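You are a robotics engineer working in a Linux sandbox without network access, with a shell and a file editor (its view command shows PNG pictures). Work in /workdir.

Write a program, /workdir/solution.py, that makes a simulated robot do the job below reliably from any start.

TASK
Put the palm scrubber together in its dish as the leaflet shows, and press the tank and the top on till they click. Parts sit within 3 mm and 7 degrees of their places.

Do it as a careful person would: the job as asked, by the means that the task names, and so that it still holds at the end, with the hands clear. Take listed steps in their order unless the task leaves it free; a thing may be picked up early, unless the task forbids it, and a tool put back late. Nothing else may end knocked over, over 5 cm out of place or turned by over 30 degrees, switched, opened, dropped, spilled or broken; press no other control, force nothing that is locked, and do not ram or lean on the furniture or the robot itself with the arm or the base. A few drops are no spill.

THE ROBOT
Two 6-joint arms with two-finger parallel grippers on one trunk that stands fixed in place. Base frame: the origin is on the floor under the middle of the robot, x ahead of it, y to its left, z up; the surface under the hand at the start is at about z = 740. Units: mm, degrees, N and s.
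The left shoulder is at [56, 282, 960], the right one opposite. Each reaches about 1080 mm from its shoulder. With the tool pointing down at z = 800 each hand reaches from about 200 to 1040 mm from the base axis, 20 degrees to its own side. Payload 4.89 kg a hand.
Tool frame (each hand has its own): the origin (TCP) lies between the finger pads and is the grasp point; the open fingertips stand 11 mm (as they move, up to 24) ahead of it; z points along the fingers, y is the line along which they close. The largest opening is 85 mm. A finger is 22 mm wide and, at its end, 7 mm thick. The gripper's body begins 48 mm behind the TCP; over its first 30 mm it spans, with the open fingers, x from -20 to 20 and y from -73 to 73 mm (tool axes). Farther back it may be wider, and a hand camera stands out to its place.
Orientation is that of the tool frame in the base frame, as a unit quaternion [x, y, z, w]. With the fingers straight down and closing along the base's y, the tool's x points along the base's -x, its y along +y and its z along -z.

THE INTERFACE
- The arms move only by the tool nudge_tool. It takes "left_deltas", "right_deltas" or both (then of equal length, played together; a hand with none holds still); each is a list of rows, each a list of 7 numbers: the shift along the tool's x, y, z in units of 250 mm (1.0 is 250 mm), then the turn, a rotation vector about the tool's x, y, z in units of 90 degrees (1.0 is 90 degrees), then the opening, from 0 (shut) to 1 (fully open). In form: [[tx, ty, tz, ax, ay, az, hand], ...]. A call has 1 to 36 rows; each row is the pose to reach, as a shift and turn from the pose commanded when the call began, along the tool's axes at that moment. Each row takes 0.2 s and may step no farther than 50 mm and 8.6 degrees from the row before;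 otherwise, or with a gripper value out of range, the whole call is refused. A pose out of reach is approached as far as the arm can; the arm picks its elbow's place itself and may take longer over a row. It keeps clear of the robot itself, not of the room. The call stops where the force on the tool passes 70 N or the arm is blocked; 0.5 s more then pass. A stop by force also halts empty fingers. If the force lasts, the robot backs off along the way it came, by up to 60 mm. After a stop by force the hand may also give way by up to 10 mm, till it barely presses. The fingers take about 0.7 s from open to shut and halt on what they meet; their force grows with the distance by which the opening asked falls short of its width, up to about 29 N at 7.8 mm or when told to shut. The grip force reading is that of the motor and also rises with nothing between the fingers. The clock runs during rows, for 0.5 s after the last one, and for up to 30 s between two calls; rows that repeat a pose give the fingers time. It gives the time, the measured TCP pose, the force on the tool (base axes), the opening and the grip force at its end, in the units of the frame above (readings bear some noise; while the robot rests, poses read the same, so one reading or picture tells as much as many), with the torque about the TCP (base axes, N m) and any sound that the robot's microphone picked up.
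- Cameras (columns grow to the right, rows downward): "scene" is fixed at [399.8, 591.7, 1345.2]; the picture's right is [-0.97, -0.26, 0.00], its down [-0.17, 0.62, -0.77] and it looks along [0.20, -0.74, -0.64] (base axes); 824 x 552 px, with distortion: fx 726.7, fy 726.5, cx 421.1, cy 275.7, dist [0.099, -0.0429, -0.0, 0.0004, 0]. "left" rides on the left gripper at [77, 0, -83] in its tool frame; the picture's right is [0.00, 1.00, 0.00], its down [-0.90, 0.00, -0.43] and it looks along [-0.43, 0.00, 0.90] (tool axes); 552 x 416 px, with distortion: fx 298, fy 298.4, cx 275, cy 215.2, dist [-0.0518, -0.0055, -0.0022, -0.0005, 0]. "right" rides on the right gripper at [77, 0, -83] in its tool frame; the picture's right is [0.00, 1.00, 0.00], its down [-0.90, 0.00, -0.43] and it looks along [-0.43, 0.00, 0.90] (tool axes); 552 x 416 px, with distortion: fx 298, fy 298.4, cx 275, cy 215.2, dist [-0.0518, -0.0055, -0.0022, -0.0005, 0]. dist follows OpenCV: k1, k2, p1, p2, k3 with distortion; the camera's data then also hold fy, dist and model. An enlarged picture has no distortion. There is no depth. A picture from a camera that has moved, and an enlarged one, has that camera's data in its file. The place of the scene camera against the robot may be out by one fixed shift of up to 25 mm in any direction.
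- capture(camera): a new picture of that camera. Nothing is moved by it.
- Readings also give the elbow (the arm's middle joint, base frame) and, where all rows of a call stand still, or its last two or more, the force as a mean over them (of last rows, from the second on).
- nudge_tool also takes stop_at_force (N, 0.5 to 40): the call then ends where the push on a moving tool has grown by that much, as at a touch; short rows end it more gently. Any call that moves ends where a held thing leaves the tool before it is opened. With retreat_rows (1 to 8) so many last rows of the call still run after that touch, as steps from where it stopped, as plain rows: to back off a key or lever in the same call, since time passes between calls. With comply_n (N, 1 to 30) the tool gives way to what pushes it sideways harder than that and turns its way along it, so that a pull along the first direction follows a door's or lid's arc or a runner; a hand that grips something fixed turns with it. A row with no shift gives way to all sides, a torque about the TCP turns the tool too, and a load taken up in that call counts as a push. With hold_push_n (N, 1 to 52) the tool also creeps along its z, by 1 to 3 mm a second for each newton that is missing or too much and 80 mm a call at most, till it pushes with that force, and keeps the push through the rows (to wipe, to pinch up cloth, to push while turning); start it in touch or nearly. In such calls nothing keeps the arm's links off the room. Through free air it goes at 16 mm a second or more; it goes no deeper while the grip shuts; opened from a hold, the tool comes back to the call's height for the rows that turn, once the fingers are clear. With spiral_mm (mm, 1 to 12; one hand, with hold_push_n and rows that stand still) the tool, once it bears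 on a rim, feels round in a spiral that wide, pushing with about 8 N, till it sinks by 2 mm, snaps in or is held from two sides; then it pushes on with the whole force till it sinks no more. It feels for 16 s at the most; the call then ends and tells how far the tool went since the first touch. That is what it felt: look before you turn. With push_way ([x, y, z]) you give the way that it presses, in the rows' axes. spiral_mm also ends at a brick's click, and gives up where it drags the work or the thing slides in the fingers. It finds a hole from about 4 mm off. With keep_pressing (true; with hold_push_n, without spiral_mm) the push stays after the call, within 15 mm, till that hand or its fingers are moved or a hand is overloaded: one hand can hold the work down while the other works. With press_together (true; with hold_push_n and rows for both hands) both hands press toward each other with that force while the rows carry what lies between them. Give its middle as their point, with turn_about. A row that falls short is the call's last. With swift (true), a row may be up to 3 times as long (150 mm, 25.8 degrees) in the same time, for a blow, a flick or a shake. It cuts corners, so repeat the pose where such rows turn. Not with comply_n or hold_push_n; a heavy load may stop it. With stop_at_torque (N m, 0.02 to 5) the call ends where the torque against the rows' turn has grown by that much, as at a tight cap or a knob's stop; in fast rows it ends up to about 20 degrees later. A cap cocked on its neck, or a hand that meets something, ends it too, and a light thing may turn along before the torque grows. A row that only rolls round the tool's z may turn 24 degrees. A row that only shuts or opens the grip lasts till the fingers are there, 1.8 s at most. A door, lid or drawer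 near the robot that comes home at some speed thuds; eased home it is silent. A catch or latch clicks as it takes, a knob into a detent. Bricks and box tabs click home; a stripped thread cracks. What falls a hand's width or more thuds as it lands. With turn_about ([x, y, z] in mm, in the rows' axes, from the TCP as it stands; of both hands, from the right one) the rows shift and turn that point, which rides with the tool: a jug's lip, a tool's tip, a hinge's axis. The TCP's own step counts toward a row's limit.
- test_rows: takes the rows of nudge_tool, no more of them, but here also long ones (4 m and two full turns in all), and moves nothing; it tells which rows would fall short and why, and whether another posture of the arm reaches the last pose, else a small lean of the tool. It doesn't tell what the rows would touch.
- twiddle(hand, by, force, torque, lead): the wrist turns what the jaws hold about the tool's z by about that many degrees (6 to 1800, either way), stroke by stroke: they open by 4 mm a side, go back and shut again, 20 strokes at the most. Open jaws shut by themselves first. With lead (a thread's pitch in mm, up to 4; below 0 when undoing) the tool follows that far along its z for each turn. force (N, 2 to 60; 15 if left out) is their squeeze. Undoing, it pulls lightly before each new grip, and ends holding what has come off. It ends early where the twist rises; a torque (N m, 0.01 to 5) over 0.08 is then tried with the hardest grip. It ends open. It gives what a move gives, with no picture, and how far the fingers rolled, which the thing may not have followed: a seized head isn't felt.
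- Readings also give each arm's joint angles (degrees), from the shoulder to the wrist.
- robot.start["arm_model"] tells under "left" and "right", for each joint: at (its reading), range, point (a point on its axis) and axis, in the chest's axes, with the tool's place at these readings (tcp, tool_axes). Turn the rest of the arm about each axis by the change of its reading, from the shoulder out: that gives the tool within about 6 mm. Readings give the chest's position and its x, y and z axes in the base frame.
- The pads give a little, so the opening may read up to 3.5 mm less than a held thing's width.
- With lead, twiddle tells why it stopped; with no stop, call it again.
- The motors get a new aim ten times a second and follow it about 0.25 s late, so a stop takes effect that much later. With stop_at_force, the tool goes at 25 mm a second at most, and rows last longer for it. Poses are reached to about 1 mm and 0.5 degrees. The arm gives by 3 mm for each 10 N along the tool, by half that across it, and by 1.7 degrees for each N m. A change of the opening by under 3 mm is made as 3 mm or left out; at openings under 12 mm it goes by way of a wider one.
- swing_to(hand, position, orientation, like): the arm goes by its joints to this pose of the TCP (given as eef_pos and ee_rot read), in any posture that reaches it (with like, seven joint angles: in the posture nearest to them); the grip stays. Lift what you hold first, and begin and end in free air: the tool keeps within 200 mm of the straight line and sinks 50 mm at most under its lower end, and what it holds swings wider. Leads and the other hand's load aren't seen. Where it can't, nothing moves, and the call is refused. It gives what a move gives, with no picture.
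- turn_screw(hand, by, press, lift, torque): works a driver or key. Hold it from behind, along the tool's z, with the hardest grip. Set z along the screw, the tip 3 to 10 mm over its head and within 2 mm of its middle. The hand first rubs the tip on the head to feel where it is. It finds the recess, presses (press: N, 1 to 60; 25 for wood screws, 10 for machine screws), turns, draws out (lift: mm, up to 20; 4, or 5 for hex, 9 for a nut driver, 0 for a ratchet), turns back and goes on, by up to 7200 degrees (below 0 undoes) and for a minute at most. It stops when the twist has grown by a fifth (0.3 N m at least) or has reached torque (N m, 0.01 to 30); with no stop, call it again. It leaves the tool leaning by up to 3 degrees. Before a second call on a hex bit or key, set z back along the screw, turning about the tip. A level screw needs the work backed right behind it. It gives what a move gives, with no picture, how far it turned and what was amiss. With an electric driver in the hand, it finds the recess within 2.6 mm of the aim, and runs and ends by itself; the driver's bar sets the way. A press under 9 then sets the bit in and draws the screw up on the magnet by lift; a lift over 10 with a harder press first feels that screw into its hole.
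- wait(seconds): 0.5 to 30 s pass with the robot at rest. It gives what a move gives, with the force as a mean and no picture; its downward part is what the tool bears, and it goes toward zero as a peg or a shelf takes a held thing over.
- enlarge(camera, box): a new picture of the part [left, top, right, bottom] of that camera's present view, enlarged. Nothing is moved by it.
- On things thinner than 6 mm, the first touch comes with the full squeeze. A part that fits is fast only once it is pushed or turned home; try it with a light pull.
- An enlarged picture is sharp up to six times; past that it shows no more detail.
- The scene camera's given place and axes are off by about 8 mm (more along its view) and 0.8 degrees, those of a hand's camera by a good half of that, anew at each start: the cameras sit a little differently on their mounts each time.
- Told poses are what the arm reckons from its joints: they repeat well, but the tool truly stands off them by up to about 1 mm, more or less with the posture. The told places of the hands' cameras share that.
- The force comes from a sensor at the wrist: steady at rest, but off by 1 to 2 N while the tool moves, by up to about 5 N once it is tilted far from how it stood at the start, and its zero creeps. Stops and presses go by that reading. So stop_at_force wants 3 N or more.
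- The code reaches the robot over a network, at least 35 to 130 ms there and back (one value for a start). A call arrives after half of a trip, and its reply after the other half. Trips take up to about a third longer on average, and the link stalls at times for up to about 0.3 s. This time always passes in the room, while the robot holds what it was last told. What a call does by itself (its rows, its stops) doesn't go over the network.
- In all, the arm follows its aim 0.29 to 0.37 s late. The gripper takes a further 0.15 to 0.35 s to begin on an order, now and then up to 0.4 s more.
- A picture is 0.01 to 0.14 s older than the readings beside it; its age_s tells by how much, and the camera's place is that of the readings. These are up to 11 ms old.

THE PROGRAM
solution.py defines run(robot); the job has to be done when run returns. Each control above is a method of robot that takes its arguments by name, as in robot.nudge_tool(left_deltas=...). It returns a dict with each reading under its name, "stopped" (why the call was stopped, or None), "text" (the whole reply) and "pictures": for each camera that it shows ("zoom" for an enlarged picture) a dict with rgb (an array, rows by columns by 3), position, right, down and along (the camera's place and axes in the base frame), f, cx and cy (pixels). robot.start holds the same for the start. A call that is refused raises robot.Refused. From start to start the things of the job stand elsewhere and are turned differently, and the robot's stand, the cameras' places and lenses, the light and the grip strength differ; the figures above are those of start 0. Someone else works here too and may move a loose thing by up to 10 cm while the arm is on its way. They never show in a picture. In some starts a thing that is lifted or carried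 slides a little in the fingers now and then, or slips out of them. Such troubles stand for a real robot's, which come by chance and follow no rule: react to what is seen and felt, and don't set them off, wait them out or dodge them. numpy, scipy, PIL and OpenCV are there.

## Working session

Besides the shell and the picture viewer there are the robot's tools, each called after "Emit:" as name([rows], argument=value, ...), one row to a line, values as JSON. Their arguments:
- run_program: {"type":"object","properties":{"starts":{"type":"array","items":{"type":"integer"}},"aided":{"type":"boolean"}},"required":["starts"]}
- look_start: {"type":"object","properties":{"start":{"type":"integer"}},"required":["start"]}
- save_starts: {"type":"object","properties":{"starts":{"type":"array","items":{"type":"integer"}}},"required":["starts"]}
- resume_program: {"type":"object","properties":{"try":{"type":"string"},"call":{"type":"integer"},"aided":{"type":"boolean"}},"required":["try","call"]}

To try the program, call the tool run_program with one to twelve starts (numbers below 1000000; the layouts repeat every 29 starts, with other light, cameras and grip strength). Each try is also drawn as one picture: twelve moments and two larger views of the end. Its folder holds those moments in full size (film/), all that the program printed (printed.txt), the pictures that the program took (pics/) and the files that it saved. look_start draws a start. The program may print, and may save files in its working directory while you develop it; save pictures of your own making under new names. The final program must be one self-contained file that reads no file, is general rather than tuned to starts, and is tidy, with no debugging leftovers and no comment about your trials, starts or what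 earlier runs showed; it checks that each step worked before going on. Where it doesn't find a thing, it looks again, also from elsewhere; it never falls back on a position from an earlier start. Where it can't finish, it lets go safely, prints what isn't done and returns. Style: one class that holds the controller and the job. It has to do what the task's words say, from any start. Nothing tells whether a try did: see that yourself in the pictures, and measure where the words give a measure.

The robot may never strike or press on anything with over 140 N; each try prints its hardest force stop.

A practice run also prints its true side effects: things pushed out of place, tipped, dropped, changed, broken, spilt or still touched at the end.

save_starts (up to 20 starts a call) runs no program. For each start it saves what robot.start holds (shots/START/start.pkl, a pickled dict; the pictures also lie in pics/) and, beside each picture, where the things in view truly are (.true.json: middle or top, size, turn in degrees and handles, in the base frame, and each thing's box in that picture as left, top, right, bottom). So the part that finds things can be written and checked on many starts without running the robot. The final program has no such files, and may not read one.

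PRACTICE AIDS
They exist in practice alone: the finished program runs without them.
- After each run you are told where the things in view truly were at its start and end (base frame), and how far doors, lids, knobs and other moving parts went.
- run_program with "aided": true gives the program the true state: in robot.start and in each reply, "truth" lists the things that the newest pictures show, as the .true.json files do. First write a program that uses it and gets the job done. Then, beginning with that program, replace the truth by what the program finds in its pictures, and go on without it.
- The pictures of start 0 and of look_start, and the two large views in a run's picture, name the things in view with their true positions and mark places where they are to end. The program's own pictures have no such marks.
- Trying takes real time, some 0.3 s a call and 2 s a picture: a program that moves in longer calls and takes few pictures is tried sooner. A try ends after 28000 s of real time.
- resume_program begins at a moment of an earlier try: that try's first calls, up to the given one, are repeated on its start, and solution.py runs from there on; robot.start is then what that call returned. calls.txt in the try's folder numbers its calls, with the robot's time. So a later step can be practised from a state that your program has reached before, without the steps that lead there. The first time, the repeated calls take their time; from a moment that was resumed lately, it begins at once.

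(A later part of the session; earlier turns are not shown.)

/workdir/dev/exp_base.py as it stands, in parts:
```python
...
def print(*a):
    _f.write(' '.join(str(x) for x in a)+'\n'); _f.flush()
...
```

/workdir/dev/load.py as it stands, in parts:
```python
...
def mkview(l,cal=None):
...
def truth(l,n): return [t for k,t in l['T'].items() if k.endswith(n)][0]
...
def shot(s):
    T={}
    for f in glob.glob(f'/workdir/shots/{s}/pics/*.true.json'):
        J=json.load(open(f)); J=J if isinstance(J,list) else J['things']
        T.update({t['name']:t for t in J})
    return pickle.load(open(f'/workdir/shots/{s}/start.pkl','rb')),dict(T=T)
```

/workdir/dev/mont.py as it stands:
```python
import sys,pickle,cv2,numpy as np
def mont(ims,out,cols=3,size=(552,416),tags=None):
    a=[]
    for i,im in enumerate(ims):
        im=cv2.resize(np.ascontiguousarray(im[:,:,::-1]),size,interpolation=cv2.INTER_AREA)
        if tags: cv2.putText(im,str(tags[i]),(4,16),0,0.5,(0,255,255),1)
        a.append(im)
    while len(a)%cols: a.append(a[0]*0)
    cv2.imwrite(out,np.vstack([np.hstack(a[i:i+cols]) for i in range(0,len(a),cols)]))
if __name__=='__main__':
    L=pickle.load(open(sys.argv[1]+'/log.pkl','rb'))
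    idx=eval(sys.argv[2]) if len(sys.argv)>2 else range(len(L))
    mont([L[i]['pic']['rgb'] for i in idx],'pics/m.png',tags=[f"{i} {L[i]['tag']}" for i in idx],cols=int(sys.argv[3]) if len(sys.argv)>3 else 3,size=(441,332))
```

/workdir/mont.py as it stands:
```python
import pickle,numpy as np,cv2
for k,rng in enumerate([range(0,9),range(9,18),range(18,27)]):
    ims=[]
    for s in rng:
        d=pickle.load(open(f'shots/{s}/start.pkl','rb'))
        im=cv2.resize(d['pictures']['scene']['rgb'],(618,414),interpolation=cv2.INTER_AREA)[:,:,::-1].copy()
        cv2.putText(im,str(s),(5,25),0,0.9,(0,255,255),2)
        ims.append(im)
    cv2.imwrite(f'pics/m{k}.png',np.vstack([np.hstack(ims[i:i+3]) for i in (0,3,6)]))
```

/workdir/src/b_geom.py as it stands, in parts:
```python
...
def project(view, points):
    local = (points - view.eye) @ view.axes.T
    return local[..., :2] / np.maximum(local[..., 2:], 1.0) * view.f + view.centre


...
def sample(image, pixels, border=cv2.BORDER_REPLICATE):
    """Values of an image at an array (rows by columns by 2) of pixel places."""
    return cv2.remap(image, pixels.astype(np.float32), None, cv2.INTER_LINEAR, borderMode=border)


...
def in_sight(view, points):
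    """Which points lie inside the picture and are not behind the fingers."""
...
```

View /workdir/pics/m.png

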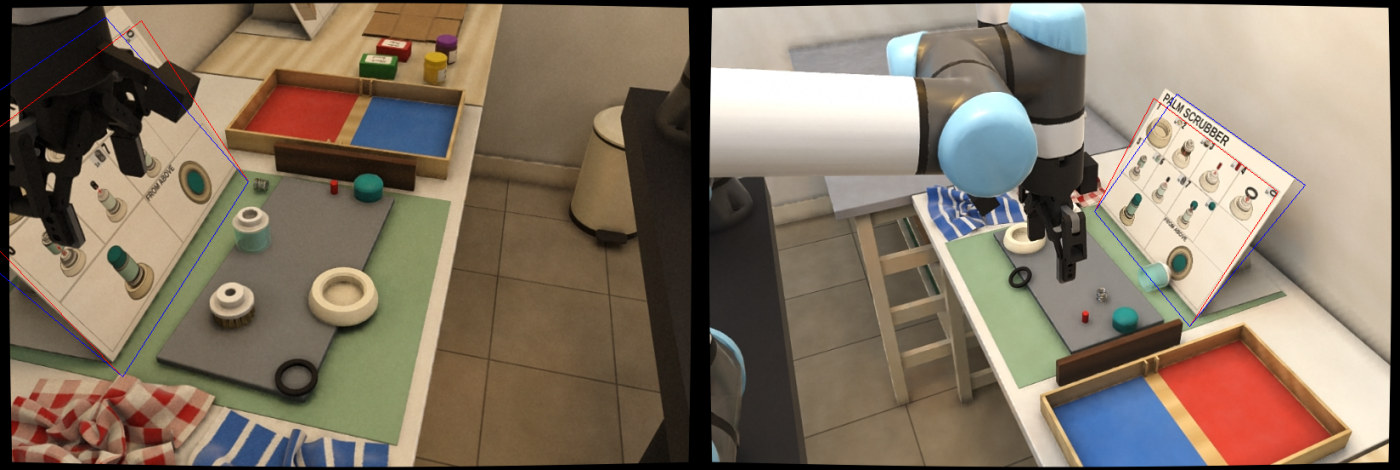

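```bash
cd /workdir && cat > dev/t8.py <<'EOF'
exec(open('dev/load.py').read())
from collections import defaultdict
C=defaultdict(list)
for s in range(29):
    st,T=shot(s)
    try: b=truth(T,'board')
    except IndexError: print('no board',s); continue
    for cam,p in st['pictures'].items():
        K=np.array([[p['f'],0,p['cx']],[0,p.get('fy',p['f']),p['cy']],[0,0,1]])
        p['rgb']=cv2.undistort(p['rgb'],K,np.array(p['dist']))
        v=mkview(dict(pic=p,cam=cam,read=st))
        def col(P):
            P=P[in_sight(v,P)]
            if len(P)<8: return None
            c=np.log(np.median(sample(v.rgb,project(v,P)[None])[0],0)+8); return np.array([c[1]-c[0],c[1]-c[2],c[1]])
        g=np.array([[x,y,0] for x in np.linspace(-1,1,9) for y in np.linspace(-1,1,9)])
        B=col(g*[70,170,0]+b['centre']+[0,0,6]); M=col(g*[10,150,0]+b['centre']+[-125,0,-6])
        if B is None or M is None or M[0]-B[0]<.1 or B[2]<3.9: continue
        C['board'].append(B); C['mat'].append(M); C['mat-b'].append(M-B)
        for n,r,dz in (('top',10,10),('valve',2,6),('dish',12,-4),('head',12,20),('tank',14,26)):
            try: c=col(g*[r,r,0]+truth(T,n)['centre']+[0,0,dz])
            except IndexError: continue
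            if c is not None: C[n+'-b'].append(c-B)
for k,v in C.items(): print(k,len(v),'\n',np.percentile(v,[0,10,25,50,75,90,100],0).T)
EOF
python3 dev/t8.py
```

```text
no board 24
board 72 
 [[-0.1  -0.07 -0.07 -0.05 -0.03 -0.01  0.02]
 [ 0.02  0.05  0.06  0.08  0.09  0.11  0.14]
 [ 4.51  4.61  4.66  4.74  4.79  4.85  5.27]]
mat 72 
 [[0.04 0.06 0.08 0.1  0.11 0.13 0.17]
 [0.23 0.26 0.28 0.29 0.31 0.33 0.36]
 [4.78 4.88 4.92 5.   5.08 5.11 5.54]]
mat-b 72 
 [[0.13 0.13 0.13 0.14 0.15 0.15 0.22]
 [0.17 0.2  0.21 0.21 0.22 0.23 0.24]
 [0.12 0.23 0.25 0.27 0.28 0.3  0.34]]
top-b 57 
 [[ 0.48  0.91  0.97  0.99  1.02  1.05  1.13]
 [-0.06 -0.02 -0.01  0.01  0.02  0.02  0.11]
 [-0.72 -0.36  0.02  0.08  0.11  0.13  0.16]]
valve-b 62 
 [[-1.4  -1.29 -1.19 -0.67 -0.01 -0.    0.16]
 [-0.06 -0.01  0.    0.13  0.22  0.24  0.28]
 [-1.66 -1.03 -0.84 -0.55 -0.08 -0.02  0.61]]
dish-b 67 
 [[-0.1  -0.08 -0.07 -0.07 -0.06 -0.04  0.04]
 [ 0.02  0.12  0.13  0.14  0.16  0.16  0.18]
 [ 0.3   0.41  0.42  0.45  0.47  0.49  0.57]]
head-b 58 
 [[-0.1  -0.04 -0.03 -0.01 -0.    0.    0.07]
 [-0.07  0.    0.02  0.03  0.04  0.05  0.12]
 [-1.19  0.32  0.39  0.5   0.57  0.64  0.67]]
tank-b 55 
 [[-0.05 -0.04 -0.03 -0.    0.05  0.23  0.32]
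 [-0.06  0.    0.02  0.04  0.05  0.08  0.13]
 [-1.19  0.18  0.26  0.33  0.4   0.45  0.48]]
```

```bash
cd /workdir && cut -c1-210 runs/010_start18/out.txt | grep -v fine | head -50; python3 - <<'EOF'
import pickle
for d in ['010_start18','012_start2','007_start26']:
    print(d,[(i,l['tag']) for i,l in enumerate(pickle.load(open(f'/workdir/runs/{d}/log.pkl','rb'))) if not l['tag'].startswith(('tile','cal','look'))])
EOF
```

```text
t 11.6 to None w 47  -> [638.7, 173.2, 776.5] [0.0, 1.0, -0.001, 0.0] F [0.5, -0.6, 0.9] w 47.6 0.9 []
t 13.5 to [639.  173.  785.8] w None  -> [638.5, 173.1, 786.0] [0.0, 1.0, 0.0, 0.0] F [0.2, -0.1, -0.6] w 47.6 0.5 []
   TRUE seal [638.0, 173.0, 766.0] [49.0, 49.0, 6.0] 0 [763.0, 769.0]
t 15.0 to [639.  173.  815.8] w None  -> [638.4, 173.0, 815.6] [0.0, 1.0, 0.0, 0.0] F [0.4, -0.3, -0.2] w 47.2 0.0 []
   TRUE seal [638.0, 173.0, 756.0] [49.0, 49.0, 6.0] 0 [753.0, 759.0]
t 25.1 to None w 45  -> [637.6, 172.8, 776.7] [0.0, 1.0, -0.002, 0.0] F [0.3, 0.1, 0.3] w 44.0 0.9 []
t 26.9 to [638.  173.  786.1] w None  -> [637.3, 172.7, 786.0] [0.0, 1.0, -0.002, 0.0] F [0.6, -0.1, -0.3] w 44.4 0.1 []
   TRUE seal [638.0, 173.0, 756.0] [49.0, 49.0, 6.0] 0 [753.0, 759.0]
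t 28.7 to [638.  173.  816.1] w None  -> [637.3, 172.9, 815.6] [0.0, 1.0, -0.002, 0.0] F [0.3, 0.4, -0.6] w 44.4 0.0 []
   TRUE seal [638.0, 173.0, 756.0] [49.0, 49.0, 6.0] 0 [753.0, 759.0]
t 37.8 to None w 41  -> [637.6, 173.0, 777.1] [0.0, 1.0, 0.002, -0.002] F [0.2, -0.1, 0.1] w 41.6 1.2 []
t 39.6 to [638.  173.  786.7] w None  -> [637.7, 173.1, 786.6] [0.0, 1.0, 0.002, -0.002] F [0.1, 0.1, -0.8] w 41.2 0.7 []
   TRUE seal [638.0, 173.0, 765.0] [49.0, 49.0, 6.0] 0 [762.0, 768.0]
t 41.2 to [638.  173.  816.7] w None  -> [637.7, 173.4, 816.3] [0.0, 1.0, 0.002, -0.002] F [0.2, -0.2, -0.3] w 41.2 1.2 []
   TRUE seal [638.0, 173.0, 794.0] [49.0, 49.0, 6.0] 0 [791.0, 797.0]
t 50.9 to None w 34  -> [636.4, 174.4, 778.9] [-0.001, 1.0, -0.002, 0.001] F [0.5, 0.0, 0.8] w 35.2 3.1 ['stopped in row 1 (right hand): the held thing left the tool; the commanded pose is now the measured one'
t 52.7 to [637.  174.  787.5] w None  -> [637.5, 173.8, 787.1] [0.0, 1.0, -0.002, 0.001] F [0.2, -0.3, -0.4] w 35.2 2.6 []
   TRUE seal [638.0, 174.0, 765.0] [49.0, 49.0, 6.0] 0 [762.0, 768.0]
t 54.4 to [637.  174.  817.5] w None  -> [637.1, 173.7, 816.8] [0.0, 1.0, -0.002, 0.001] F [0.0, 0.2, -0.4] w 35.2 2.9 []
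   TRUE seal [638.0, 174.0, 795.0] [49.0, 49.0, 6.0] 0 [792.0, 798.0]
t 64.2 to None w 0  -> [638.1, 193.4, 778.1] [-0.001, 1.0, 0.002, -0.002] F [0.2, -0.2, -0.2] w 10.0 30.3 []
t 66.0 to [638.  193.5 788.7] w None  -> [637.9, 193.2, 787.6] [-0.001, 1.0, 0.002, -0.002] F [0.3, -0.2, -0.3] w 10.0 30.0 []
   TRUE seal [638.0, 174.0, 767.0] [49.0, 49.0, 6.0] 1 [763.0, 770.0]
t 67.2 to [638.  193.5 818.7] w None  -> [638.3, 193.2, 818.4] [-0.001, 1.0, 0.002, -0.002] F [0.0, -0.4, -0.4] w 10.0 30.1 []
   TRUE seal [638.0, 174.0, 797.0] [49.0, 49.0, 6.0] 1 [794.0, 801.0]
t 71.7 to None w 16  -> [638.2, 193.3, 779.0] [-0.001, 1.0, 0.002, -0.002] F [0.4, -0.1, -0.1] w 16.0 0.0 []
t 77.2 to None w 0  -> [638.1, 194.2, 780.4] [0.0, 1.0, -0.003, 0.0] F [-0.3, 0.1, 0.3] w 10.0 29.7 []
t 79.0 to [638.  194.5 790.7] w None  -> [638.2, 194.3, 790.2] [-0.001, 1.0, -0.002, 0.0] F [0.4, -0.3, -0.7] w 10.0 29.7 []
   TRUE seal [639.0, 175.0, 766.0] [49.0, 49.0, 6.0] 0 [763.0, 770.0]
t 80.2 to [638.  194.5 820.7] w None  -> [637.9, 194.1, 819.7] [-0.001, 1.0, -0.002, 0.0] F [0.2, -0.5, -0.7] w 10.0 29.4 []
   TRUE seal [638.0, 175.0, 796.0] [49.0, 49.0, 6.0] 0 [793.0, 799.0]
t 84.3 to None w 16  -> [638.3, 194.4, 781.2] [-0.001, 1.0, 0.0, -0.001] F [0.2, -0.2, -0.3] w 16.0 0.0 []
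t 90.0 to None w 7  -> [639.1, 195.6, 779.6] [-0.001, 1.0, 0.0, -0.001] F [0.2, 0.1, -0.2] w 10.0 17.0 []
t 91.8 to [639.  195.5 790.7] w None  -> [639.1, 195.8, 790.2] [-0.001, 1.0, 0.0, -0.001] F [0.6, -0.4, -1.0] w 10.0 17.2 []
   TRUE seal [640.0, 177.0, 767.0] [49.0, 49.0, 6.0] 0 [764.0, 771.0]
t 93.0 to [639.  195.5 820.7] w None  -> [638.9, 195.7, 820.0] [-0.001, 1.0, 0.0, -0.001] F [0.5, -0.1, -0.6] w 10.0 17.3 []
   TRUE seal [639.0, 177.0, 797.0] [49.0, 49.0, 6.0] 0 [794.0, 800.0]
t 96.8 to None w 16  -> [639.4, 195.3, 781.7] [-0.001, 1.0, 0.0, -0.001] F [0.6, -0.4, -0.3] w 16.4 0.0 []
t 102.4 to None w 0  -> [636.9, 198.2, 780.6] [0.0, 0.966, -0.001, 0.259] F [1.1, 0.3, 1.6] w 6.8 29.4 []
t 104.2 to [637.2 198.  790.9] w None  -> [636.8, 198.0, 790.4] [0.0, 0.966, 0.0, 0.258] F [0.9, 0.7, -0.4] w 6.8 29.5 []
   TRUE seal [640.0, 177.0, 766.0] [49.0, 49.0, 6.0] 0 [763.0, 769.0]
t 105.4 to [637.2 198.  820.9] w None  -> [637.1, 198.3, 820.7] [0.001, 0.966, 0.0, 0.258] F [1.1, 0.6, -0.4] w 6.8 29.5 []
   TRUE seal [640.0, 177.0, 797.0] [49.0, 49.0, 6.0] 0 [793.0, 800.0]
t 109.5 to None w 16  -> [637.3, 198.2, 781.6] [0.001, 0.966, 0.0, 0.259] F [1.0, 0.7, -0.2] w 16.0 0.0 []
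010_start18 [(0, 'slow 47'), (1, 'fast 47'), (2, 'slow 45'), (3, 'fast 45'), (4, 'slow 41'), (5, 'fast 41'), (6, 'slow 34'), (7, 'fast 34'), (8, 'wall 1 0'), (9, 'wall'), (10, 'wall 3 0'), (11, 'wall'), (12, 'wall 3 7'), (13, 'wall'), (14, 'wall 1 0'), (15, 'wall')]
012_start2 [(0, ''), (1, 'pre head'), (2, 'pre head'), (3, 'grip head'), (4, 'target head'), (5, 'held head'), (6, 'hover head'), (7, 'down head'), (8, 'after head'), (9, 'pre valve'), (10, 'pre valve'), (11, 'grip valve'), (12, 'target valve'), (13, 'held valve'), (14, 'hover valve'), (15, 'down valve'), (16, 'after valve'), (17, 'pre seal'), (18, 'pre seal'), (19, 'grip seal'), (20, 'target seal'), (21, 'held seal'), (22, 'hover seal'), (23, 'down seal'), (24, 'down seal'), (25, 'open seal'), (26, 'after seal')]
007_start26 [(0, 'over head'), (1, 'grip head'), (2, 'hover head'), (3, 'down head'), (4, 'after head'), (5, 'over valve'), (6, 'grip valve'), (7, 'hover valve'), (8, 'down valve'), (9, 'after valve'), (10, 'over seal'), (11, 'grip seal'), (12, 'hover seal'), (13, 'down seal'), (14, 'after seal'), (15, 'over tank'), (16, 'grip tank'), (17, 'hover tank'), (18, 'down tank'), (19, 'pressed tank'), (20, 'after tank'), (21, 'over spring'), (22, 'grip spring'), (23, 'hover spring'), (24, 'down spring'), (25, 'after spring'), (26, 'over top'), (27, 'grip top'), (28, 'hover top'), (29, 'down top'), (30, 'pressed top'), (31, 'after top')]
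```

```bash
cd /workdir && cut -c1-200 runs/012_start2/out.txt | grep -v fine | tail -22; python3 dev/mont.py runs/012_start2 "[3,6,11,14,19,22,23,25,26]" 3
```

```text
t 123.3 to [637.   73.6 819.5] w None {'stop_at_force': 4} -> [637.0, 74.0, 823.2] [-0.002, 1.0, -0.002, 0.003] F [-1.1, 0.6, 1.2] w 0.0 30.9 ['stopped in row 8 (left hand): the force on the tool chan
   TRUE valve [650.0, 174.0, 764.0] [12.0, 12.0, 21.0] 0 [753.0, 774.0]
   TRUE dish [639.0, 74.0, 764.0] [90.0, 90.0, 22.0] 0 [753.0, 775.0]
t 124.8 to None w 22  -> [636.9, 74.0, 823.4] [-0.002, 1.0, -0.002, 0.004] F [-0.8, 0.7, 1.3] w 22.1 0.1 []
   TRUE valve [650.0, 174.0, 764.0] [12.0, 12.0, 21.0] 0 [753.0, 774.0]
   TRUE valve [650.0, 174.0, 764.0] [12.0, 12.0, 21.0] 0 [753.0, 774.0]
   TRUE dish [639.0, 74.0, 764.0] [90.0, 90.0, 22.0] 0 [753.0, 775.0]
t 144.6 to None w 0  -> [600.4, 288.4, 779.0] [0.002, 1.0, 0.003, 0.002] F [-0.4, 0.4, 0.9] w 10.0 40.0 []
   TRUE seal [600.0, 269.0, 757.0] [49.0, 49.0, 6.0] 1 [753.0, 760.0]
   TRUE seal [639.0, 73.0, 814.0] [49.0, 49.0, 6.0] 1 [810.0, 818.0]
t 162.0 to [638.7  93.1 814.3] w None {'stop_at_force': 4} -> [639.1, 93.3, 823.9] [-0.003, 1.0, -0.001, -0.002] F [-0.5, 0.1, 0.5] w 10.0 39.4 ['stopped in row 7 (left hand): the force on the tool ch
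   TRUE seal [639.0, 74.0, 802.0] [49.0, 49.0, 6.0] 1 [798.0, 805.0]
   TRUE dish [639.0, 74.0, 764.0] [90.0, 90.0, 22.0] 0 [753.0, 775.0]
t 163.6 to None w 13.5  -> [639.0, 93.3, 823.9] [-0.003, 1.0, -0.001, -0.002] F [-0.6, 0.1, -0.1] w 13.9 0.1 []
   TRUE seal [639.0, 74.0, 796.0] [49.0, 49.0, 6.0] 13 [786.0, 806.0]
   TRUE valve [650.0, 174.0, 764.0] [12.0, 12.0, 21.0] 0 [753.0, 774.0]
   TRUE head [639.0, 74.0, 779.0] [54.0, 54.0, 40.0] 0 [759.0, 799.0]
   TRUE dish [639.0, 74.0, 764.0] [90.0, 90.0, 22.0] 0 [753.0, 775.0]
t 164.6 to [639.   95.3 824.9] w None  -> [638.7, 95.0, 824.9] [-0.003, 1.0, -0.001, -0.002] F [-0.6, 0.5, 0.1] w 13.9 0.1 []
   TRUE seal [639.0, 74.0, 796.0] [49.0, 49.0, 6.0] 13 [786.0, 806.0]
   TRUE valve [650.0, 174.0, 764.0] [12.0, 12.0, 21.0] 0 [753.0, 774.0]
   TRUE dish [639.0, 74.0, 764.0] [90.0, 90.0, 22.0] 0 [753.0, 775.0]
```

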